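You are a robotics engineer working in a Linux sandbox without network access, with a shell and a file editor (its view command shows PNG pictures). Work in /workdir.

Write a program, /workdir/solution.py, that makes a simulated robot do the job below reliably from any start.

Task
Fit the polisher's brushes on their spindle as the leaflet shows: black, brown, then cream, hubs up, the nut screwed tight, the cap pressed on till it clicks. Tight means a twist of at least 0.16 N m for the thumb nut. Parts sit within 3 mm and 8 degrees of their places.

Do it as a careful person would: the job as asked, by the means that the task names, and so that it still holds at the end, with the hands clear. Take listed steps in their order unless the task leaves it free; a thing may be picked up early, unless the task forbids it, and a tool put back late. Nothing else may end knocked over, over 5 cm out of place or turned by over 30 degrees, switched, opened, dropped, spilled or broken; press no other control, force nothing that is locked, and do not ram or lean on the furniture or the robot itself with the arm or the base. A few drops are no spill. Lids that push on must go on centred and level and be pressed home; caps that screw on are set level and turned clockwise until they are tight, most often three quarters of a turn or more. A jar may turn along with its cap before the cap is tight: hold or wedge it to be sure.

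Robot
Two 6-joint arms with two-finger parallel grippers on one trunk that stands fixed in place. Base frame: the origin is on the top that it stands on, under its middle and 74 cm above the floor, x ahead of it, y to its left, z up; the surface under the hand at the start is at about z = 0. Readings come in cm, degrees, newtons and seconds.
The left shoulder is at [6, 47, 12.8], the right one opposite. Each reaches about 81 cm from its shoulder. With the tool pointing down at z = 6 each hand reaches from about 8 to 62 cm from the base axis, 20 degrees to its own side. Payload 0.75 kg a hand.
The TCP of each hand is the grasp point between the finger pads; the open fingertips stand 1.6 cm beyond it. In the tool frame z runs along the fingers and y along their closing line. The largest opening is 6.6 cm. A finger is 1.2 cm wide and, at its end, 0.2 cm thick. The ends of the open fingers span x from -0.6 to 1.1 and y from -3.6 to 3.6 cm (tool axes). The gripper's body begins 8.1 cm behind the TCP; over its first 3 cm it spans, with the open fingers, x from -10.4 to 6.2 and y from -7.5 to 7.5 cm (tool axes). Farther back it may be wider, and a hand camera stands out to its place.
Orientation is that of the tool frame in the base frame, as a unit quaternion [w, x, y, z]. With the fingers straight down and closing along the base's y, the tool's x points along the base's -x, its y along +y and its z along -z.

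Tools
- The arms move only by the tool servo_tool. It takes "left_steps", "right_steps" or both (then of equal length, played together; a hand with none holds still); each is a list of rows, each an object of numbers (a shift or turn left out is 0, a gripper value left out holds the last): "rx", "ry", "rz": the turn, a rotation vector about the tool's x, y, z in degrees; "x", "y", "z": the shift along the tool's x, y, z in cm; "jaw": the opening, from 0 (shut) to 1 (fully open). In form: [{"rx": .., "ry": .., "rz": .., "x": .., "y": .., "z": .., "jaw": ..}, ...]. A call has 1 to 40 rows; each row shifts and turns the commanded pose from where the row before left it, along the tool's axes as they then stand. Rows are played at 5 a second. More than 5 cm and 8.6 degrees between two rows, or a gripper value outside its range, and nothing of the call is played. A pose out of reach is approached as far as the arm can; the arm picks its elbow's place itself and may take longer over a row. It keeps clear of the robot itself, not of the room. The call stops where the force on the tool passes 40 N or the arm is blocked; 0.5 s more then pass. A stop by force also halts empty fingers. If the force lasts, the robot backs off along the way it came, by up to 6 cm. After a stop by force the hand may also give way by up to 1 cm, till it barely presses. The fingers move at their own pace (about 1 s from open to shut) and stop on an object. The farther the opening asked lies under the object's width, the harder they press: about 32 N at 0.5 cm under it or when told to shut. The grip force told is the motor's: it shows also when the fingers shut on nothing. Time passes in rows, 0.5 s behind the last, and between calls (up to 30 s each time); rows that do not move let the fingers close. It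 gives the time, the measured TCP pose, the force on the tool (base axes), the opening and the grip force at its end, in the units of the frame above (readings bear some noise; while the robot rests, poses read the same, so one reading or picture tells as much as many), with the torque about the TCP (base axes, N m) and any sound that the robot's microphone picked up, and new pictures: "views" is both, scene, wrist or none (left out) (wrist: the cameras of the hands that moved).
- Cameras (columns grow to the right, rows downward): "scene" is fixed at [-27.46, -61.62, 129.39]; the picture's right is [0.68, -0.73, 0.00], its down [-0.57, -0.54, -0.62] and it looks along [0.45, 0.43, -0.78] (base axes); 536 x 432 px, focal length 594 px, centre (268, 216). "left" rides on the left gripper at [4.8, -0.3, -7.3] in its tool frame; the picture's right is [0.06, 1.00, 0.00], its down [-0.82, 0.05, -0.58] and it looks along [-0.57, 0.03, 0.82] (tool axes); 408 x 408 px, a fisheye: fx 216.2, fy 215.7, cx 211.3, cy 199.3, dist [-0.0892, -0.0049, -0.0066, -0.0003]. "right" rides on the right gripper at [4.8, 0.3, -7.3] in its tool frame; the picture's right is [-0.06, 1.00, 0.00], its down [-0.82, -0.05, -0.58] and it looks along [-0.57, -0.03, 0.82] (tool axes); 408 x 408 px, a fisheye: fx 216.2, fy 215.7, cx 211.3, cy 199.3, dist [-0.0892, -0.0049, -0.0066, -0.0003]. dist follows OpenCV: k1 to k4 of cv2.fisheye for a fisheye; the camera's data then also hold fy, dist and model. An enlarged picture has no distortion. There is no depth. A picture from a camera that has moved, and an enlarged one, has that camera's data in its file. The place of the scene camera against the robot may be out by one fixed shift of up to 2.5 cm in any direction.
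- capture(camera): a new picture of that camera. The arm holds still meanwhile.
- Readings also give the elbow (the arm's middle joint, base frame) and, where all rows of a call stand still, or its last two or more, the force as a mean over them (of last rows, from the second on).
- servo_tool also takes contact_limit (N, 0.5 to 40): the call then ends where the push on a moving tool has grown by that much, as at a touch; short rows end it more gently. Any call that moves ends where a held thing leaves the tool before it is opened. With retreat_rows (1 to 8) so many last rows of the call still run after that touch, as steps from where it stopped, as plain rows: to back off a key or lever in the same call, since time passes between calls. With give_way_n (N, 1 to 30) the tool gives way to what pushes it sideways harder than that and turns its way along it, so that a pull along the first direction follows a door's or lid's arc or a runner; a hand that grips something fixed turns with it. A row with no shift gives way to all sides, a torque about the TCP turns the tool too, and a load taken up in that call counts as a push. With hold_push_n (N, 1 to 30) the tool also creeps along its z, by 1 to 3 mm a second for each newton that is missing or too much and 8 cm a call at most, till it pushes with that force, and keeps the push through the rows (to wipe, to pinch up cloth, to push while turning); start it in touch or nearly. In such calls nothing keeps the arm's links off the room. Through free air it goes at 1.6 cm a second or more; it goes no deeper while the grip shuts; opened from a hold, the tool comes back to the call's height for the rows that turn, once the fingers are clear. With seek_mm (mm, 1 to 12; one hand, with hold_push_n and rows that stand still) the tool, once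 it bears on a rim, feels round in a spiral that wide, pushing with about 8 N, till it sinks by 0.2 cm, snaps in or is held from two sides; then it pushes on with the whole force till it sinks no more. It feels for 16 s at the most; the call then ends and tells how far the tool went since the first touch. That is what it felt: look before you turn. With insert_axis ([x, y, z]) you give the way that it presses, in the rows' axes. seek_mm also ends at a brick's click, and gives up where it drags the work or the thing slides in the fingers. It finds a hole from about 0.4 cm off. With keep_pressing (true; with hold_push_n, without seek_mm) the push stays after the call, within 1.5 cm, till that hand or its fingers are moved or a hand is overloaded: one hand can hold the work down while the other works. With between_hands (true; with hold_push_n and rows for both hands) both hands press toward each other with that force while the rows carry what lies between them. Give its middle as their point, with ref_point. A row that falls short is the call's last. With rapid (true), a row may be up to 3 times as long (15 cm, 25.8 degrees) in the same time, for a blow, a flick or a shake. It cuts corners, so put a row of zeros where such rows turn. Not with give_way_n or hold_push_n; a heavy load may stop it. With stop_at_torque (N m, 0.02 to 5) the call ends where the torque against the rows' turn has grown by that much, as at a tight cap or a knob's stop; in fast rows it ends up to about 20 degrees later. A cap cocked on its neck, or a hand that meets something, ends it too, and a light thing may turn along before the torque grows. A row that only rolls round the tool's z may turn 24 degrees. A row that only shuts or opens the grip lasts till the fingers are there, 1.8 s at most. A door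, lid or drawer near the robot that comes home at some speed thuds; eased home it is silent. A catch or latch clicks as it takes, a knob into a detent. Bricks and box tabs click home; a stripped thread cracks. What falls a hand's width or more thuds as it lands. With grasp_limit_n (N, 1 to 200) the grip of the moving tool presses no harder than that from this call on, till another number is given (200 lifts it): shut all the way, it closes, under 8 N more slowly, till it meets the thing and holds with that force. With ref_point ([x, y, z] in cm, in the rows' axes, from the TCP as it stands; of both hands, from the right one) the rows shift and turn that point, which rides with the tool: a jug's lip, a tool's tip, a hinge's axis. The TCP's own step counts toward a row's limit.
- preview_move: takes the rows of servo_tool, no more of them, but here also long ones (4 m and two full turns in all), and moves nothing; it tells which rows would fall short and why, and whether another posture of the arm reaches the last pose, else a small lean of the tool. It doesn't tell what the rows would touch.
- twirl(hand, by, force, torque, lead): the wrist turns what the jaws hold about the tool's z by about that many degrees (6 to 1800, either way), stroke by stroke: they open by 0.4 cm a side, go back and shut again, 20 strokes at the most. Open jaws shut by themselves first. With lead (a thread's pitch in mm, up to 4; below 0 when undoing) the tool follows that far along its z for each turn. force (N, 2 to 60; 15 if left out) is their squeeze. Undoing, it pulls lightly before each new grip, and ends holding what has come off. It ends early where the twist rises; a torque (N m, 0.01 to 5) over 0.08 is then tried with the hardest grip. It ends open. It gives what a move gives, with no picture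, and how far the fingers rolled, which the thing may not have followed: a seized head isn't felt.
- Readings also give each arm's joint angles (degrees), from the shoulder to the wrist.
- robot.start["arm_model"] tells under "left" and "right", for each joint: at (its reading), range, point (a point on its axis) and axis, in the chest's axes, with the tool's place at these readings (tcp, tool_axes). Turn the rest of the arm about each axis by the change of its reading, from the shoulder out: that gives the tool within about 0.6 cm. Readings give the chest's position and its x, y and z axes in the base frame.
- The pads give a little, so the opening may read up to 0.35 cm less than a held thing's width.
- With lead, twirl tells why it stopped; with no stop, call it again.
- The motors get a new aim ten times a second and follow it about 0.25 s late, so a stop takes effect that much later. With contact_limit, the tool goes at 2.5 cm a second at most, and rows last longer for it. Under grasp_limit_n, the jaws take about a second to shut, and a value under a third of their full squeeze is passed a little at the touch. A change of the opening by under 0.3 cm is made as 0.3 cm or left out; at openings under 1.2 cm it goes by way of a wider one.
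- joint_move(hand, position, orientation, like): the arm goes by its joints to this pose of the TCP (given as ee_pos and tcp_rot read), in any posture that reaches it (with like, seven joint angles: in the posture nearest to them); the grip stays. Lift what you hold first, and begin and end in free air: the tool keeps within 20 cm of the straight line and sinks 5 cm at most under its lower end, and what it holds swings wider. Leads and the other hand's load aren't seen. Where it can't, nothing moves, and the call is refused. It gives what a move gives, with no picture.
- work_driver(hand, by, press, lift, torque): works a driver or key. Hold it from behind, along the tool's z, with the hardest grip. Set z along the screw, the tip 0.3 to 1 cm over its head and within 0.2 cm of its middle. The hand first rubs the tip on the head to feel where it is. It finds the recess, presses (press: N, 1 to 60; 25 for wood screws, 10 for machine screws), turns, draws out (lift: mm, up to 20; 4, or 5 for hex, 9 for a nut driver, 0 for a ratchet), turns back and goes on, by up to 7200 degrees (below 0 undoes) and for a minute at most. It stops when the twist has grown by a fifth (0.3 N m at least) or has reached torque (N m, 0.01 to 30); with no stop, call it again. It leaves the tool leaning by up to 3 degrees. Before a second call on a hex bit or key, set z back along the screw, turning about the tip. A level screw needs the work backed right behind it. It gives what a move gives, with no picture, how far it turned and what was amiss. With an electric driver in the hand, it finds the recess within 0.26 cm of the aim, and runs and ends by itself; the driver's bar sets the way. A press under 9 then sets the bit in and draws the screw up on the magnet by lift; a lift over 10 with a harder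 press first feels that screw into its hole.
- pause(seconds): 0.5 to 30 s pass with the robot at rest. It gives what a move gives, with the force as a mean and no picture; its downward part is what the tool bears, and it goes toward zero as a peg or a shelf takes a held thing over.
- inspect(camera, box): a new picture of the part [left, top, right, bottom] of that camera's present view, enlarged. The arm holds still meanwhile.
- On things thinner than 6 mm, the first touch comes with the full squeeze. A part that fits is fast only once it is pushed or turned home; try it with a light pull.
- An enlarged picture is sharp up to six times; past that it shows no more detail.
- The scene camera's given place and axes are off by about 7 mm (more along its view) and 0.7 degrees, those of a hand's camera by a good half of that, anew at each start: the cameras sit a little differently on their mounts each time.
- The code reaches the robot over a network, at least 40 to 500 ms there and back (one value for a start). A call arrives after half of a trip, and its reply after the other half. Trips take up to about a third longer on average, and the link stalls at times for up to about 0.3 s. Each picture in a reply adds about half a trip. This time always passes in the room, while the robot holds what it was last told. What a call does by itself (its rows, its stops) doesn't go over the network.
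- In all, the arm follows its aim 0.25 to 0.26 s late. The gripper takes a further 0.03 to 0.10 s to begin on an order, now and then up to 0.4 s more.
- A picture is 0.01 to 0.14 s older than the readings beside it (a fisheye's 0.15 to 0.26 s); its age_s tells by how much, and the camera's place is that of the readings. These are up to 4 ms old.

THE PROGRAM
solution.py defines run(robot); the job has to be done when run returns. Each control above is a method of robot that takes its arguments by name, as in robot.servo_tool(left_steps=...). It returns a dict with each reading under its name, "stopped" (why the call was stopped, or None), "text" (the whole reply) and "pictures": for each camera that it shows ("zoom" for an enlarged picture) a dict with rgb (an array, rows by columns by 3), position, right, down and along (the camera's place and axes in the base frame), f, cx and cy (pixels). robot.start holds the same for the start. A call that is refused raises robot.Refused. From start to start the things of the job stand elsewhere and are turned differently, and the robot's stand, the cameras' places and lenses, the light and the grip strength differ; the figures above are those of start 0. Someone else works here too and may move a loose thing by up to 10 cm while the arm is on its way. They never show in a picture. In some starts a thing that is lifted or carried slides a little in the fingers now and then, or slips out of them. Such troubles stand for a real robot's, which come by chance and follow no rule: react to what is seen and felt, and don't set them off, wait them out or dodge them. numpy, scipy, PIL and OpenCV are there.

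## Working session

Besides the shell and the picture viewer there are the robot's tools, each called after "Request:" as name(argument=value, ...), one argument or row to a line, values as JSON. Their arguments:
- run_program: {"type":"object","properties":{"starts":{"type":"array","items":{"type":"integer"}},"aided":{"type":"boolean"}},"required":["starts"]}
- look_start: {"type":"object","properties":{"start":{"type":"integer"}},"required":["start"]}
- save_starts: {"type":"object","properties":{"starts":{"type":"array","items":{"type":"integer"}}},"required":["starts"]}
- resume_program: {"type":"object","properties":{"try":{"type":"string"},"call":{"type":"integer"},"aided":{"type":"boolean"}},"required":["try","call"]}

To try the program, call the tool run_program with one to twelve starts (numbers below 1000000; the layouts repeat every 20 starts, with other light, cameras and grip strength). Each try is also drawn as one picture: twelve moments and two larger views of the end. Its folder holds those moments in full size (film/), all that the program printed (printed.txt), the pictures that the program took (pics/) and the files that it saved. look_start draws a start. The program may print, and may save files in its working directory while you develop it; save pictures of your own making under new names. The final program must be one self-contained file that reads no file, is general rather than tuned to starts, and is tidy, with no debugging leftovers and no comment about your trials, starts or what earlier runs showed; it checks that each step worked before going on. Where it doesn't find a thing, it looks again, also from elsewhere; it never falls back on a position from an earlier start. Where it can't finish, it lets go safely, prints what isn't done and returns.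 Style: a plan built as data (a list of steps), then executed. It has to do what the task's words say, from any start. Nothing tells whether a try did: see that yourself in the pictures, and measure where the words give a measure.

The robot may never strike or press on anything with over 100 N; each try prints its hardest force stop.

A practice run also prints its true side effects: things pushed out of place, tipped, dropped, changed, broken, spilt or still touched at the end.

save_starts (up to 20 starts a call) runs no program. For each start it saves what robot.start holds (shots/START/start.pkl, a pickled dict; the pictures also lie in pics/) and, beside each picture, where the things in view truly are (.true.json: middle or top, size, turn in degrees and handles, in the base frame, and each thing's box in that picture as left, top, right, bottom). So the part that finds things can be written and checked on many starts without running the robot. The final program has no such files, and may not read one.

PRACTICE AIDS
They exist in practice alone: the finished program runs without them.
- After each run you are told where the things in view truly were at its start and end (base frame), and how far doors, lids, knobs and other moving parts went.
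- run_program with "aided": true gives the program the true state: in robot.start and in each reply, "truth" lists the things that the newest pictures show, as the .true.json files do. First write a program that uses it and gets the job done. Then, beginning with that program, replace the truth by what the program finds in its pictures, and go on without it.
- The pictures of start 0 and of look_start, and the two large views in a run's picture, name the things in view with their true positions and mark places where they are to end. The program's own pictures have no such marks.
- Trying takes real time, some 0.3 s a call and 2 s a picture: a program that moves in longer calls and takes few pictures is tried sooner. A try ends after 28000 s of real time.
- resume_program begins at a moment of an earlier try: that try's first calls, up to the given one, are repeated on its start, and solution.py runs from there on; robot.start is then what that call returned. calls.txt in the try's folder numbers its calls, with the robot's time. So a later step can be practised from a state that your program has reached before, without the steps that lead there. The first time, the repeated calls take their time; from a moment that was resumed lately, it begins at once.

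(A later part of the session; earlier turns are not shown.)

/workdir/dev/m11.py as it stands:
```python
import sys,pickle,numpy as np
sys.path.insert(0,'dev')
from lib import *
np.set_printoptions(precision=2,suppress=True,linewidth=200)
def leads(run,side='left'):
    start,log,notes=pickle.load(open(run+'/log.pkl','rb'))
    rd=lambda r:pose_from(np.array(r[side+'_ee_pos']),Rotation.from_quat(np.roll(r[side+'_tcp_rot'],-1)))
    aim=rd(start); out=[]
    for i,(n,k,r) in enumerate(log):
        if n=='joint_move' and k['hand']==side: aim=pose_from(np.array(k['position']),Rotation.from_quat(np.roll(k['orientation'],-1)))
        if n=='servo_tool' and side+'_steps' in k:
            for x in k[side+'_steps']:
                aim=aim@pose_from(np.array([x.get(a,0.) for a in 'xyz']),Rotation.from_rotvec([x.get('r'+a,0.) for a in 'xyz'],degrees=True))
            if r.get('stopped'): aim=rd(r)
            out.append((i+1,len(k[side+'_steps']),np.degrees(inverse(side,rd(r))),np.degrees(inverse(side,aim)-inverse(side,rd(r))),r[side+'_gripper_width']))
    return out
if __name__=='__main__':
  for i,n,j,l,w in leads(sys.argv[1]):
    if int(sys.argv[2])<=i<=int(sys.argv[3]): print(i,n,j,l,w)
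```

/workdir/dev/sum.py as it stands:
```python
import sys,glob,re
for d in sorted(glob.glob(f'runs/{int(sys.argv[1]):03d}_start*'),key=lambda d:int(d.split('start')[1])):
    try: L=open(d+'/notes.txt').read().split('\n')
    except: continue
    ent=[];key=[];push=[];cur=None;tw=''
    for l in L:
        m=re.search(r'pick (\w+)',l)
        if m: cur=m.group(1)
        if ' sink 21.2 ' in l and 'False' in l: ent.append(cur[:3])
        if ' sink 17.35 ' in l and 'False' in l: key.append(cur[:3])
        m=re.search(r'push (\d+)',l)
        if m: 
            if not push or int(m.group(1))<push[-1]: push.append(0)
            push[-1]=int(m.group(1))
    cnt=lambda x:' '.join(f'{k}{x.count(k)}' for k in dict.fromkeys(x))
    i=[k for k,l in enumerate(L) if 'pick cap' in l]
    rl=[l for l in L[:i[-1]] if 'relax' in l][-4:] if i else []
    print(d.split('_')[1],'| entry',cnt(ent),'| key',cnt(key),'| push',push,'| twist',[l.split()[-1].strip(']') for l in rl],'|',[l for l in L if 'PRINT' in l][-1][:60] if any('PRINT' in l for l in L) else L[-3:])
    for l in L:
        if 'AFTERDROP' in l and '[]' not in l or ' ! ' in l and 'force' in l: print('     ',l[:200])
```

Request:
run_program(
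  starts=[102,109,216,215,229,228,209,223,236,220,207,201],
  aided=true,
)

```text
start 102: the program ran to its end; ended at 1595 s after 934 calls; force stops 0; side effects: none; picture: runs/034_start102/film.png
truly, at the start (base frame, cm): brush flange middle [26.3, 30.9, 0.5], turned -127.0 degrees; wheel brush middle [44.8, 30.7, 1.8], turned -104.0 degrees; spacer ring middle [23.8, 6.4, 0.6], turned 144.0 degrees; wheel brush middle [28.9, -18.0, 1.8], turned 11.0 degrees; spacer ring middle [47.1, 8.4, 0.6], turned -34.0 degrees; wheel brush middle [14.2, 20.8, 1.8], turned 88.0 degrees; brush flange middle [46.9, -35.7, 0.5], turned -14.0 degrees; ball bearing middle [25.9, -8.1, 0.5], turned 90.0 degrees; thumb nut middle [39.8, -9.0, 0.7], turned 102.0 degrees; end cap middle [46.2, -2.4, 0.8], turned 42.0 degrees
truly, at the end (base frame, cm): wheel brush middle [35.8, 1.0, 5.7], turned -148.0 degrees; wheel brush middle [35.8, 1.0, 10.5], turned 33.0 degrees; wheel brush middle [35.8, 1.0, 15.3], turned 90.0 degrees; brush flange middle [35.8, 1.0, 17.5], turned 90.0 degrees; ball bearing middle [35.8, 1.0, 18.4], turned 80.0 degrees; thumb nut middle [35.8, 1.0, 19.7], turned 24.0 degrees; end cap middle [35.8, 1.0, 21.6], turned 74.0 degrees
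337 Mishap: stopped in row 4 (left hand): the held thing left the tool; the commanded pose is now the measured one.
377 Mishap: stopped in row 3 (left hand): the held thing left the tool; the commanded pose is now the measured one.
449 Mishap: stopped in row 6 (left hand): the held thing left the tool; the commanded pose is now the measured one.
856 Mishap: the fingers did not get round the nut.
930 All steps are done.
cpu 85 calls 934

start 109: the program ran to its end; ended at 1268 s after 819 calls; force stops 0; side effects: none; picture: runs/034_start109/film.png
truly, at the start (base frame, cm): brush flange middle [23.0, -2.1, 0.5], turned 37.0 degrees; wheel brush middle [40.9, 15.7, 1.8], turned -155.0 degrees; spacer ring middle [28.5, 21.8, 0.6], turned 32.0 degrees; wheel brush middle [46.8, -28.0, 1.8], turned -63.0 degrees; spacer ring middle [14.5, 0.0, 0.6], turned 58.0 degrees; wheel brush middle [22.9, 38.4, 1.8], turned 39.0 degrees; brush flange middle [25.3, -28.6, 0.5], turned -89.0 degrees; ball bearing middle [25.5, 12.3, 0.5], turned -23.0 degrees; thumb nut middle [44.1, -12.3, 0.7], turned 8.0 degrees; end cap middle [57.0, 21.3, 0.8], turned 149.0 degrees
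truly, at the end (base frame, cm): wheel brush middle [35.8, 1.0, 5.7], turned -150.0 degrees; wheel brush middle [35.8, 1.0, 10.5], turned -26.0 degrees; wheel brush middle [35.8, 1.0, 15.3], turned 90.0 degrees; brush flange middle [35.8, 1.0, 17.5], turned 30.0 degrees; ball bearing middle [35.8, 1.0, 18.4], turned -15.0 degrees; thumb nut middle [35.8, 1.0, 19.7], turned 121.0 degrees; end cap middle [35.8, 1.0, 21.6], turned 111.0 degrees
296 Mishap: stopped in row 9 (right hand): the held thing left the tool; the commanded pose is now the measured one.
335 Mishap: stopped in row 4 (right hand): the held thing left the tool; the commanded pose is now the measured one.
397 Mishap: the flange is not in the fingers.
569 Mishap: stopped in row 4 (left hand): the held thing left the tool; the commanded pose is now the measured one.
815 All steps are done.
cpu 46 calls 819

start 216: the program ran to its end; ended at 1173 s after 712 calls; force stops 0; side effects: none; picture: runs/034_start216/film.png
truly, at the start (base frame, cm): brush flange middle [15.5, -2.3, 0.5], turned -147.0 degrees; wheel brush middle [40.5, 9.8, 1.8], turned 52.0 degrees; spacer ring middle [32.9, 31.1, 0.6], turned -67.0 degrees; wheel brush middle [44.8, -32.4, 1.8], turned 131.0 degrees; spacer ring middle [39.5, -18.4, 0.6], turned -159.0 degrees; wheel brush middle [45.3, 26.4, 1.8], turned 125.0 degrees; brush flange middle [43.8, -49.5, 0.5], turned 36.0 degrees; ball bearing middle [28.1, -14.5, 0.5], turned 164.0 degrees; thumb nut middle [43.4, -8.5, 0.7], turned -74.0 degrees; end cap middle [34.3, -19.4, 0.8], turned 30.0 degrees
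truly, at the end (base frame, cm): wheel brush middle [35.8, -9.0, 5.7], turned 30.0 degrees; spacer ring middle [35.8, -9.0, 12.9], turned -90.0 degrees; wheel brush middle [35.8, -9.0, 10.5], turned 148.0 degrees; spacer ring middle [35.8, -9.0, 8.1], turned 90.0 degrees; wheel brush middle [35.8, -9.0, 15.3], turned 89.0 degrees; brush flange middle [35.8, -9.0, 17.5], turned 90.0 degrees; ball bearing middle [35.8, -9.0, 18.4], turned -170.0 degrees; thumb nut middle [35.8, -9.0, 19.7], turned -4.0 degrees; end cap middle [35.8, -9.0, 21.6], turned 63.0 degrees
708 All steps are done.
cpu 29 calls 712

start 215: the program ran to its end; ended at 1011 s after 708 calls; force stops 0; side effects: none; picture: runs/034_start215/film.png
truly, at the start (base frame, cm): brush flange middle [17.2, 19.4, 0.5], turned -100.0 degrees; wheel brush middle [33.3, 36.4, 1.8], turned -117.0 degrees; spacer ring middle [20.3, 46.7, 0.6], turned -7.0 degrees; wheel brush middle [0.8, 13.9, 1.8], turned 71.0 degrees; spacer ring middle [30.0, -21.2, 0.6], turned 85.0 degrees; wheel brush middle [30.8, 63.2, 1.8], turned -57.0 degrees; brush flange middle [31.7, -1.4, 0.5], turned 92.0 degrees; ball bearing middle [35.8, 12.3, 0.5], turned -125.0 degrees; thumb nut middle [5.3, -9.1, 0.7], turned 95.0 degrees; end cap middle [37.6, 25.3, 0.8], turned 42.0 degrees
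truly, at the end (base frame, cm): wheel brush middle [25.8, 21.0, 5.7], turned -150.0 degrees; wheel brush middle [25.8, 21.0, 10.5], turned 149.0 degrees; wheel brush middle [25.8, 21.0, 15.3], turned -150.0 degrees; brush flange middle [25.8, 21.0, 17.5], turned 93.0 degrees; ball bearing middle [25.8, 21.0, 18.4], turned -34.0 degrees; thumb nut middle [25.8, 21.0, 19.7], turned -135.0 degrees; end cap middle [25.8, 21.0, 21.6], turned 79.0 degrees
96 Mishap: the black brush is not in the fingers.
704 All steps are done.
cpu 36 calls 708

start 229: the program ran to its end; ended at 1252 s after 713 calls; force stops 0; side effects: none; picture: runs/034_start229/film.png
truly, at the start (base frame, cm): brush flange middle [23.0, -2.1, 0.5], turned 37.0 degrees; wheel brush middle [40.9, 15.7, 1.8], turned -155.0 degrees; spacer ring middle [28.5, 21.8, 0.6], turned 32.0 degrees; wheel brush middle [46.8, -28.0, 1.8], turned -63.0 degrees; spacer ring middle [14.5, 0.0, 0.6], turned 58.0 degrees; wheel brush middle [22.9, 38.4, 1.8], turned 39.0 degrees; brush flange middle [25.3, -28.6, 0.5], turned -89.0 degrees; ball bearing middle [25.5, 12.3, 0.5], turned -23.0 degrees; thumb nut middle [44.1, -12.3, 0.7], turned 8.0 degrees; end cap middle [57.0, 21.3, 0.8], turned 149.0 degrees
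truly, at the end (base frame, cm): wheel brush middle [35.8, 1.0, 5.7], turned -151.0 degrees; wheel brush middle [35.8, 1.0, 10.5], turned -34.0 degrees; wheel brush middle [35.8, 1.0, 15.3], turned 29.0 degrees; brush flange middle [35.8, 1.0, 17.5], turned -30.0 degrees; ball bearing middle [35.8, 1.0, 18.4], turned 0.0 degrees; thumb nut middle [35.8, 1.0, 19.7], turned 53.0 degrees; end cap middle [35.8, 1.0, 21.6], turned 119.0 degrees
233 Mishap: the spacer is not in the fingers.
709 All steps are done.
cpu 30 calls 713

start 228: the program ran to its end; ended at 1219 s after 716 calls; force stops 2, the hardest at 48 N; side effects: none; picture: runs/034_start228/film.png
truly, at the start (base frame, cm): brush flange middle [48.2, 5.4, 0.5], turned 94.0 degrees; wheel brush middle [52.9, 23.6, 1.8], turned -14.0 degrees; spacer ring middle [23.5, 9.5, 0.6], turned 70.0 degrees; wheel brush middle [26.1, -28.0, 1.8], turned -33.0 degrees; spacer ring middle [45.0, -1.5, 0.6], turned 171.0 degrees; wheel brush middle [32.8, 20.1, 1.8], turned 111.0 degrees; brush flange middle [22.9, 2.8, 0.5], turned 173.0 degrees; ball bearing middle [34.0, -8.9, 0.5], turned 15.0 degrees; thumb nut middle [20.7, -6.6, 0.7], turned -101.0 degrees; end cap middle [28.1, -10.6, 0.8], turned -41.0 degrees; leaflet middle [62.3, -34.4, 13.3], turned -102.0 degrees
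truly, at the end (base frame, cm): brush flange middle [30.8, 1.0, 17.5], turned 90.0 degrees; wheel brush middle [30.8, 1.0, 5.7], turned -30.0 degrees; wheel brush middle [30.8, 1.0, 10.5], turned 29.0 degrees; wheel brush middle [30.8, 1.0, 15.3], turned 88.0 degrees; ball bearing middle [30.8, 1.0, 18.4], turned -52.0 degrees; thumb nut middle [30.8, 1.0, 19.7], turned -128.0 degrees; end cap middle [30.8, 1.0, 21.6], turned -47.0 degrees
712 All steps are done.
cpu 30 calls 716

start 209: the program ran to its end; ended at 1214 s after 777 calls; force stops 1, the hardest at 40 N; side effects: none; picture: runs/034_start209/film.png
truly, at the start (base frame, cm): brush flange middle [23.0, -2.1, 0.5], turned 37.0 degrees; wheel brush middle [40.9, 15.7, 1.8], turned -155.0 degrees; spacer ring middle [28.5, 21.8, 0.6], turned 32.0 degrees; wheel brush middle [46.8, -28.0, 1.8], turned -63.0 degrees; spacer ring middle [14.5, 0.0, 0.6], turned 58.0 degrees; wheel brush middle [22.9, 38.4, 1.8], turned 39.0 degrees; brush flange middle [25.3, -28.6, 0.5], turned -89.0 degrees; ball bearing middle [25.5, 12.3, 0.5], turned -23.0 degrees; thumb nut middle [44.1, -12.3, 0.7], turned 8.0 degrees; end cap middle [57.0, 21.3, 0.8], turned 149.0 degrees
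truly, at the end (base frame, cm): wheel brush middle [35.8, 1.0, 5.7], turned -151.0 degrees; wheel brush middle [35.8, 1.0, 10.5], turned -32.0 degrees; wheel brush middle [35.8, 1.0, 15.3], turned 29.0 degrees; brush flange middle [35.8, 1.0, 17.5], turned -29.0 degrees; ball bearing middle [35.8, 1.0, 18.4], turned -5.0 degrees; thumb nut middle [35.8, 1.0, 19.7], turned 36.0 degrees; end cap middle [35.8, 1.0, 21.6], turned 118.0 degrees
67 Mishap: the thumb nut is not in the fingers.
348 Mishap: a pose is out of reach.
772 All steps are done.
cpu 39 calls 776

start 223: the program ran to its end; ended at 1183 s after 702 calls; force stops 0; side effects: none; picture: runs/034_start223/film.png
truly, at the start (base frame, cm): brush flange middle [14.9, 29.2, 0.5], turned -46.0 degrees; wheel brush middle [43.6, 30.5, 1.8], turned 117.0 degrees; spacer ring middle [31.0, 33.2, 0.6], turned -11.0 degrees; wheel brush middle [50.3, 3.3, 1.8], turned -52.0 degrees; spacer ring middle [30.6, -30.9, 0.6], turned -26.0 degrees; wheel brush middle [10.2, 14.8, 1.8], turned -65.0 degrees; brush flange middle [32.9, -2.1, 0.5], turned 15.0 degrees; ball bearing middle [28.3, 8.9, 0.5], turned 3.0 degrees; thumb nut middle [18.6, -6.0, 0.7], turned -41.0 degrees; end cap middle [23.6, 2.3, 0.8], turned 179.0 degrees
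truly, at the end (base frame, cm): brush flange middle [35.8, 11.0, 17.5], turned -90.0 degrees; wheel brush middle [35.8, 11.0, 5.7], turned 90.0 degrees; spacer ring middle [35.8, 11.0, 8.1], turned -30.0 degrees; wheel brush middle [35.8, 11.0, 10.5], turned -30.0 degrees; spacer ring middle [35.8, 11.0, 12.9], turned 30.0 degrees; wheel brush middle [35.8, 11.0, 15.3], turned -31.0 degrees; ball bearing middle [35.8, 11.0, 18.4], turned -13.0 degrees; thumb nut middle [35.8, 11.0, 19.7], turned -41.0 degrees; end cap middle [35.8, 11.0, 21.6], turned -160.0 degrees
133 Mishap: the black brush is not in the fingers.
698 All steps are done.
cpu 32 calls 702

start 236: the program ran to its end; ended at 1239 s after 890 calls; force stops 1, the hardest at 42 N; side effects: none; picture: runs/034_start236/film.png
truly, at the start (base frame, cm): brush flange middle [15.5, -2.3, 0.5], turned -147.0 degrees; wheel brush middle [40.5, 9.8, 1.8], turned 52.0 degrees; spacer ring middle [32.9, 31.1, 0.6], turned -67.0 degrees; wheel brush middle [44.8, -32.4, 1.8], turned 131.0 degrees; spacer ring middle [39.5, -18.4, 0.6], turned -159.0 degrees; wheel brush middle [45.3, 26.4, 1.8], turned 125.0 degrees; brush flange middle [43.8, -49.5, 0.5], turned 36.0 degrees; ball bearing middle [28.1, -14.5, 0.5], turned 164.0 degrees; thumb nut middle [43.4, -8.5, 0.7], turned -74.0 degrees; end cap middle [34.3, -19.4, 0.8], turned 30.0 degrees
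truly, at the end (base frame, cm): wheel brush middle [35.8, -9.0, 5.7], turned 33.0 degrees; wheel brush middle [35.8, -9.0, 10.5], turned 152.0 degrees; spacer ring middle [35.8, -9.0, 8.1], turned 152.0 degrees; wheel brush middle [35.8, -9.0, 15.3], turned 31.0 degrees; brush flange middle [35.8, -9.0, 17.5], turned 88.0 degrees; ball bearing middle [35.8, -9.0, 18.4], turned -169.0 degrees; thumb nut middle [35.8, -9.0, 19.7], turned -152.0 degrees; end cap middle [35.8, -9.0, 21.6], turned 71.0 degrees
127 Mishap: the black brush is not in the fingers.
279 Mishap: stopped in row 9 (left hand): the held thing left the tool; the commanded pose is now the measured one.
469 Mishap: stopped in row 1 (right hand): the held thing left the tool; the commanded pose is now the measured one.
886 All steps are done.
cpu 45 calls 890

start 220: the program ran to its end; ended at 1145 s after 650 calls; force stops 1, the hardest at 42 N; side effects: none; picture: runs/034_start220/film.png
truly, at the start (base frame, cm): brush flange middle [15.5, 7.2, 0.5], turned 165.0 degrees; wheel brush middle [54.2, 12.6, 1.8], turned -71.0 degrees; spacer ring middle [43.5, 22.8, 0.6], turned 107.0 degrees; wheel brush middle [41.7, -16.9, 1.8], turned -144.0 degrees; spacer ring middle [54.2, -2.3, 0.6], turned 39.0 degrees; wheel brush middle [39.8, 37.0, 1.8], turned -168.0 degrees; brush flange middle [44.8, -29.4, 0.5], turned 19.0 degrees; ball bearing middle [16.0, -2.0, 0.5], turned 19.0 degrees; thumb nut middle [25.8, 21.1, 0.7], turned -137.0 degrees; end cap middle [29.6, 1.4, 0.8], turned 84.0 degrees
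truly, at the end (base frame, cm): wheel brush middle [35.8, 1.0, 5.7], turned -90.0 degrees; spacer ring middle [35.8, 1.0, 12.9], turned 91.0 degrees; wheel brush middle [35.8, 1.0, 10.5], turned -149.0 degrees; spacer ring middle [35.8, 1.0, 8.1], turned 28.0 degrees; wheel brush middle [35.8, 1.0, 15.3], turned 149.0 degrees; brush flange middle [35.8, 1.0, 17.5], turned 89.0 degrees; ball bearing middle [35.8, 1.0, 18.4], turned 49.0 degrees; thumb nut middle [35.8, 1.0, 19.7], turned -126.0 degrees; end cap middle [35.8, 1.0, 21.6], turned 16.0 degrees
646 All steps are done.
cpu 27 calls 650

start 207: the program ran to its end; ended at 1186 s after 735 calls; force stops 0; side effects: none; picture: runs/034_start207/film.png
truly, at the start (base frame, cm): brush flange middle [23.7, 9.6, 0.5], turned -81.0 degrees; wheel brush middle [42.0, 29.0, 1.8], turned -38.0 degrees; spacer ring middle [17.4, 27.3, 0.6], turned -111.0 degrees; wheel brush middle [50.5, 0.5, 1.8], turned 17.0 degrees; spacer ring middle [30.3, -21.4, 0.6], turned -38.0 degrees; wheel brush middle [37.4, 49.6, 1.8], turned -58.0 degrees; brush flange middle [11.1, 1.1, 0.5], turned -78.0 degrees; ball bearing middle [36.2, -16.5, 0.5], turned -47.0 degrees; thumb nut middle [16.5, 18.1, 0.7], turned 41.0 degrees; end cap middle [47.1, 9.8, 0.8], turned 52.0 degrees
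truly, at the end (base frame, cm): wheel brush middle [35.8, 11.0, 5.7], turned -93.0 degrees; wheel brush middle [35.8, 11.0, 10.5], turned 30.0 degrees; spacer ring middle [35.8, 11.0, 12.9], turned 28.0 degrees; wheel brush middle [35.8, 11.0, 15.3], turned -89.0 degrees; brush flange middle [35.8, 11.0, 17.5], turned 29.0 degrees; ball bearing middle [35.8, 11.0, 18.4], turned -40.0 degrees; thumb nut middle [35.8, 11.0, 19.7], turned 89.0 degrees; end cap middle [35.8, 11.0, 21.6], turned 115.0 degrees
590 Mishap: the cap is not in the fingers.
731 All steps are done.
cpu 36 calls 735

start 201: the program ran to its end; ended at 1161 s after 714 calls; force stops 1, the hardest at 40 N; side effects: none; picture: runs/034_start201/film.png
truly, at the start (base frame, cm): brush flange middle [35.0, 24.8, 0.5], turned -35.0 degrees; wheel brush middle [20.7, 1.1, 1.8], turned -9.0 degrees; spacer ring middle [46.5, 4.0, 0.6], turned 164.0 degrees; wheel brush middle [26.1, -20.8, 1.8], turned 38.0 degrees; spacer ring middle [13.3, -14.2, 0.6], turned -119.0 degrees; wheel brush middle [15.2, 24.1, 1.8], turned 117.0 degrees; brush flange middle [38.4, -1.8, 0.5], turned -52.0 degrees; ball bearing middle [48.9, -1.7, 0.5], turned -22.0 degrees; thumb nut middle [43.3, -13.6, 0.7], turned -146.0 degrees; end cap middle [36.7, 5.7, 0.8], turned -14.0 degrees
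truly, at the end (base frame, cm): brush flange middle [30.8, 1.0, 17.5], turned -30.0 degrees; wheel brush middle [30.8, 1.0, 5.7], turned 28.0 degrees; wheel brush middle [30.8, 1.0, 10.5], turned 31.0 degrees; spacer ring middle [30.8, 1.0, 12.9], turned -90.0 degrees; wheel brush middle [30.8, 1.0, 15.3], turned 150.0 degrees; ball bearing middle [30.8, 1.0, 18.4], turned -13.0 degrees; thumb nut middle [30.8, 1.0, 19.7], turned -178.0 degrees; end cap middle [30.8, 1.0, 21.6], turned 121.0 degrees
710 All steps are done.
cpu 44 calls 714
```

```bash
cd /workdir; w(){ awk -F'[][]' -v a=$2 -v b=$3 '$2>=a && $2<=b' runs/034_start$1/notes.txt | cut -c1-190; echo; }; w 102 838 870; python3 dev/m11.py runs/034_start102 845 857 | cut -c1-110; w 209 330 352; w 236 455 475; python3 dev/sum.py 34 | cut -c1-200
```

```text
[840]     settle 0.18
[842]     relax [35.96  0.77 19.86] swing -56 [-5.2  4.5 -0.4] [-0.06 -0.16  0.08]
[846]     settle 0.09
[848]    ! servo_tool stopped in row 26 (left hand): the torque grew by the amount asked; the commanded pose is now the measured one None 
[848]     relax [36.03  0.91 20.23] swing -45 [ 2.9 -3.2  6.4] [ 0.2   0.2  -0.16]
[856]     settle 0.47
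[856] PRINT Mishap: the fingers did not get round the nut.
[864]     settle 0.07
[866]    ! servo_tool stopped in row 4 (left hand): the torque grew by the amount asked; the commanded pose is now the measured one None 

845 30 [-62.93  35.14  43.87  17.66  93.11 -57.37] [-0.51 -0.11 -1.86  0.73  0.99 -0.23] 5.04
846 2 [-63.01  35.14  43.6   18.02  93.29 -57.79] [-0.52 -1.89 -1.65  0.54  0.84  0.06] 5.04
847 2 [-63.27  34.95  43.48  18.03  93.37 -57.76] [-0.26 -1.7  -1.53  0.53  0.76  0.03] 3.23
848 29 [-50.92  31.66  49.29 -15.25  87.93  52.63] [0. 0. 0. 0. 0. 0.] 3.23
849 1 [-50.92  31.66  49.29 -15.25  87.93  52.63] [0. 0. 0. 0. 0. 0.] 3.23
850 1 [-50.97  31.62  49.44 -15.13  87.69  52.64] [ 0.05  0.04 -0.15 -0.12  0.24 -0.01] 5.04
851 27 [-63.69  34.94  41.76  18.94  94.71 -58.36] [ 0.12  0.03  0.27 -0.39 -0.64  0.71] 5.04
852 3 [-63.46  35.08  41.77  18.6   94.43 -58.37] [ 0.42 -0.05  1.41 -0.58 -0.98  1.02] 5.04
853 3 [-63.23  35.07  42.19  18.19  94.06 -57.75] [ 0.37 -0.06  1.28 -0.47 -0.9   0.68] 5.04
854 2 [-63.24  35.2   42.09  18.19  94.03 -57.77] [ 0.45 -0.21  1.66 -0.56 -1.15  0.75] 5.04
855 2 [-63.04  34.92  42.84  17.84  93.44 -57.78] [ 0.32 -1.74  1.19 -0.31 -0.85  0.84] 5.04
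856 2 [-63.04  34.83  43.27  17.88  93.18 -57.65] [ 0.29  0.12  1.05 -0.26 -0.73  0.78] 5.04
857 9 [-62.94  21.1   44.27  18.5  105.25 -54.12] [ 0.25 -1.12  0.78 -0.05 -0.4   1.  ] 5.04
[330]   sink 17.35 0 [0 0] True [-0.05 -0.   17.31] [ 5.5 -6.9  0.1]
[331]     relax [35.99  0.91 13.4 ] swing -9 [ 1.  -2.2  3.5] [0.08 0.03 0.  ]
[335]   height spacer 12.3 -> 12.32 q 0.54 ([35.8, 1.0, 12.9], 29.0, 0)
[336] pick cream brush left [23.2  38.39  0.  ] lean 30 slant 30 swing -48 
[342]   close cream brush [23.2  38.39  0.  ] -> [23.24 38.56  0.24] tilt 0.0 q 0.55 ([22.9, 38.4, 1.8], 39.0, 0)
[344]     settle 0.09
[345]    ! servo_tool None None  allow a turn about the tool's z of: [0.0, -100.0]
[348] PRINT Mishap: a pose is out of reach.

[460]   close flange [ 43.37 -49.79   0.  ] -> [ 43.32 -49.63   0.22] tilt 0.0 q 0.67 ([43.8, -49.5, 0.5], 36.0, 0)
[462]     settle 0.07
[463]     settle 0.15
[464]   take 4.86 27.5 in tool [0.09 0.   0.99] [-0.8 -0.8  4.7]
[466]    ! servo_tool stopped in row 1 (right hand): the held thing left the tool; the commanded pose is now the measured one None 
[468]    AFTERDROP []
[469] PRINT Mishap: stopped in row 1 (right hand): the held thing left the tool; the commanded pose is now the measured one.

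start102 | entry  | key bro1 | push [32, 20] | twist ['0.09', '0.08', '-0.16', '0.55'] | [930] PRINT All steps are done.
start109 | entry  | key bro1 | push [9, 32, 16] | twist ['0.11', '0.08', '-0.21', '0.53'] | [815] PRINT All steps are done.
start201 | entry  | key  | push [32, 36] | twist ['0.08', '0.05', '0.34', '0.37'] | [710] PRINT All steps are done.
      [707]    ! servo_tool stopped in row 2 (left hand): the force on the tool passed its limit at 40 N (the readings are from after the stop); the commanded pose is now the measured one snap 
start207 | entry  | key spa2 | push [32, 12] | twist ['0.07', '', '0.26', '0.37'] | [731] PRINT All steps are done.
start209 | entry  | key  | push [28, 36, 16] | twist ['0.06', '0.09', '0.23', '0.37'] | [772] PRINT All steps are done.
      [526]    ! servo_tool stopped in row 2 (left hand): the force on the tool passed its limit at 40 N (the readings are from after the stop); the commanded pose is now the measured one None 
start215 | entry  | key fla1 | push [9, 32, 24] | twist ['0.09', '0.08', '', '0.36'] | [704] PRINT All steps are done.
start216 | entry  | key  | push [32, 20] | twist ['0.05', '0.22', '0.26', '0.52'] | [708] PRINT All steps are done.
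start220 | entry  | key  | push [9, 24, 20] | twist ['0.14', '0.07', '0.07', '0.45'] | [646] PRINT All steps are done.
      [418]    ! servo_tool stopped in row 2 (left hand): the force on the tool passed its limit at 42 N (the readings are from after the stop); the commanded pose is now the measured one None 
start223 | entry  | key  | push [9, 32, 20] | twist ['', '0.08', '0.06', '0.48'] | [698] PRINT All steps are done.
start228 | entry  | key  | push [32, 32, 24, 20] | twist ['0.05', '', '0.09', '0.45'] | [712] PRINT All steps are done.
      [470]    ! servo_tool stopped in row 2 (left hand): the force on the tool passed its limit at 48 N (the readings are from after the stop); the commanded pose is now the measured one None 
      [492]    ! servo_tool stopped in row 2 (left hand): the force on the tool passed its limit at 41 N (the readings are from after the stop); the commanded pose is now the measured one None 
start229 | entry  | key  | push [9, 32, 16] | twist ['', '0.06', '0.11', '0.37'] | [709] PRINT All steps are done.
start236 | entry  | key spa9 fla2 | push [32, 28, 20] | twist ['0.07', '', '0.05', '0.47'] | [886] PRINT All steps are done.
      [278]    AFTERDROP [('spacer ring', [29.2, 28.7, 0.6], 6.0, 180)]
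      [630]    ! servo_tool stopped in row 2 (right hand): the force on the tool passed its limit at 42 N (the readings are from after the stop); the commanded pose is now the measured one None 
```

```bash
cd /workdir && cp -r src bak/src8 && wc -l src/*.py && cat dev/build.sh && cat src/a_geometry.py
```

```text
  135 src/a_geometry.py
  330 src/b_vision.py
  203 src/c_arm.py
  349 src/d_bench.py
  578 src/e_job.py
 1595 total
#!/bin/sh
cd /workdir; cat src/a_geometry.py src/b_vision.py src/c_arm.py src/d_bench.py src/e_job.py > dev/lib.py
if [ "$1" = final ]; then cp dev/lib.py solution.py; else cat dev/lib.py $1 dev/harness.py > solution.py; fi
python3 -c "import solution" && rm -rf __pycache__
import contextlib
import functools
import itertools
import math
from collections import namedtuple

import cv2
import numpy as np
from numpy.linalg import inv
from scipy import ndimage
from scipy.optimize import least_squares
from scipy.spatial.transform import Rotation

# ---------------------------------------------------------------- geometry
# Lengths are in cm, poses are 4 x 4 matrices, and most functions take stacks of them.

SHOULDER = {'left': np.array([6.0, 47.0, 12.8]), 'right': np.array([6.0, -47.0, 12.8])}
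UPPER_ARM = np.array([5.955, 0.0, 30.0])
FOREARM = 30.0
HAND = 19.97
JOINT_AXES = (2, 1, 1, 2, 1, 2)
JOINT_LOW = np.radians([-170, -98, 26, -110, 14, -165])
JOINT_HIGH = np.radians([170, 66, 160, 110, 121, 165])
STIFFNESS = np.array([73.0, 245.0, 280.0, 30.0, 100.0, 9.0])    # N m per radian
UP = np.array([0.0, 0.0, 1.0])


def turn(axis, angle):
    """The pose turned by angle (radians) about the x, y or z axis (0, 1, 2)."""
    pose = np.zeros(np.shape(angle) + (4, 4))
    i, j = (axis + 1) % 3, (axis + 2) % 3
    pose[..., axis, axis] = pose[..., 3, 3] = 1
    pose[..., i, i] = pose[..., j, j] = np.cos(angle)
    pose[..., j, i] = np.sin(angle)
    pose[..., i, j] = -np.sin(angle)
    return pose


def shift(vector):
    pose = np.tile(np.eye(4), np.shape(vector)[:-1] + (1, 1))
    pose[..., :3, 3] = vector
    return pose


def pose_from(position, rotation):
    pose = shift(position)
    pose[..., :3, :3] = rotation.as_matrix()
    return pose


def apply(pose, points):
    """Points given in the pose's axes, in the outer axes."""
    return np.asarray(points) @ pose[:3, :3].T + pose[:3, 3]


def angle_between(a, b):
    """The turn from pose a to pose b, as a rotation vector in degrees in a's axes."""
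    return Rotation.from_matrix(a[:3, :3].T @ b[:3, :3]).as_rotvec(degrees=True)


def tool_pose(position, heading, lean, point=(0.0, 0.0, 0.0)):
    """Fingers down but leaning toward heading (degrees), with that point of the tool at position."""
    return (shift(position) @ turn(2, np.radians(heading)) @ turn(1, np.radians(180 - np.asarray(lean)))
            @ shift(-np.asarray(point)))


def line(start, end, step=3.0, degrees=6.0):
    """Poses along the straight way from start (left out) to end."""
    way, swing = end[:3, 3] - start[:3, 3], angle_between(start, end)
    count = max(1, math.ceil(max(np.linalg.norm(way) / step, np.linalg.norm(swing) / degrees)))
    share = np.arange(1, count + 1)[:, None] / count
    return shift(share * way) @ start @ pose_from(0 * share * way, Rotation.from_rotvec(share * swing, degrees=True))


def bearing(side, position):
    way = np.asarray(position)[:2] - SHOULDER[side][:2]
    return math.degrees(math.atan2(way[1], way[0]))


def heading_of(pose, axis=0):
    return math.degrees(math.atan2(pose[1, axis], pose[0, axis]))


def tilt_of(pose):
    return math.degrees(math.acos(np.clip(pose[2, 2], -1, 1)))


def slant_of(held):
    """The tool's lean at which a part that has this pose in its axes would be upright."""
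    return math.degrees(math.atan2(-held[0, 2], -held[2, 2]))


def wrap(angle, period):
    return (angle + period / 2) % period - period / 2


def distance(a, b):
    """The level distance between two places."""
    return math.hypot(a[0] - b[0], a[1] - b[1])


def chain(side, joints):
    """The poses of the six joints and, last, of the tool."""
    links = (SHOULDER[side], 0 * UP, UPPER_ARM, FOREARM * UP, 0 * UP, 0 * UP)
    poses = [np.eye(4)]
    for k, (link, axis) in enumerate(zip(links, JOINT_AXES)):
        poses.append(poses[-1] @ shift(link) @ turn(axis, joints[..., k]))
    return poses[1:] + [poses[-1] @ shift(HAND * UP)]


def forward(side, joints):
    return chain(side, joints)[-1]


def inverse(side, pose):
    """The joint angles for a tool pose; out of reach, those of the stretched arm."""
    wrist = pose[..., :3, 3] - HAND * pose[..., :3, 2] - SHOULDER[side]
    upper, kink = np.linalg.norm(UPPER_ARM), math.atan2(UPPER_ARM[0], UPPER_ARM[2])
    bend = np.arccos(np.clip(((wrist ** 2).sum(-1) - upper ** 2 - FOREARM ** 2) / (2 * upper * FOREARM), -1, 1))
    waist = np.arctan2(wrist[..., 1], wrist[..., 0])
    shoulder = (np.arctan2(np.hypot(wrist[..., 0], wrist[..., 1]), wrist[..., 2]) - kink
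                - np.arctan2(FOREARM * np.sin(bend), upper + FOREARM * np.cos(bend)))
    rest = turn(1, -shoulder - bend - kink) @ turn(2, -waist) @ pose
    return np.stack([waist, shoulder, bend + kink, np.arctan2(rest[..., 1, 2], rest[..., 0, 2]),
                     np.arccos(np.clip(rest[..., 2, 2], -1, 1)), np.arctan2(rest[..., 2, 1], -rest[..., 2, 0])], -1)


def jacobian(side, joints, point):
    """How a point of the tool moves with each joint, in cm per radian (3 x 6)."""
    poses = chain(side, joints)
    place = apply(poses[-1], point)
    return np.array([np.cross(pose[:3, axis], place - pose[:3, 3]) for pose, axis in zip(poses, JOINT_AXES)]).T
```

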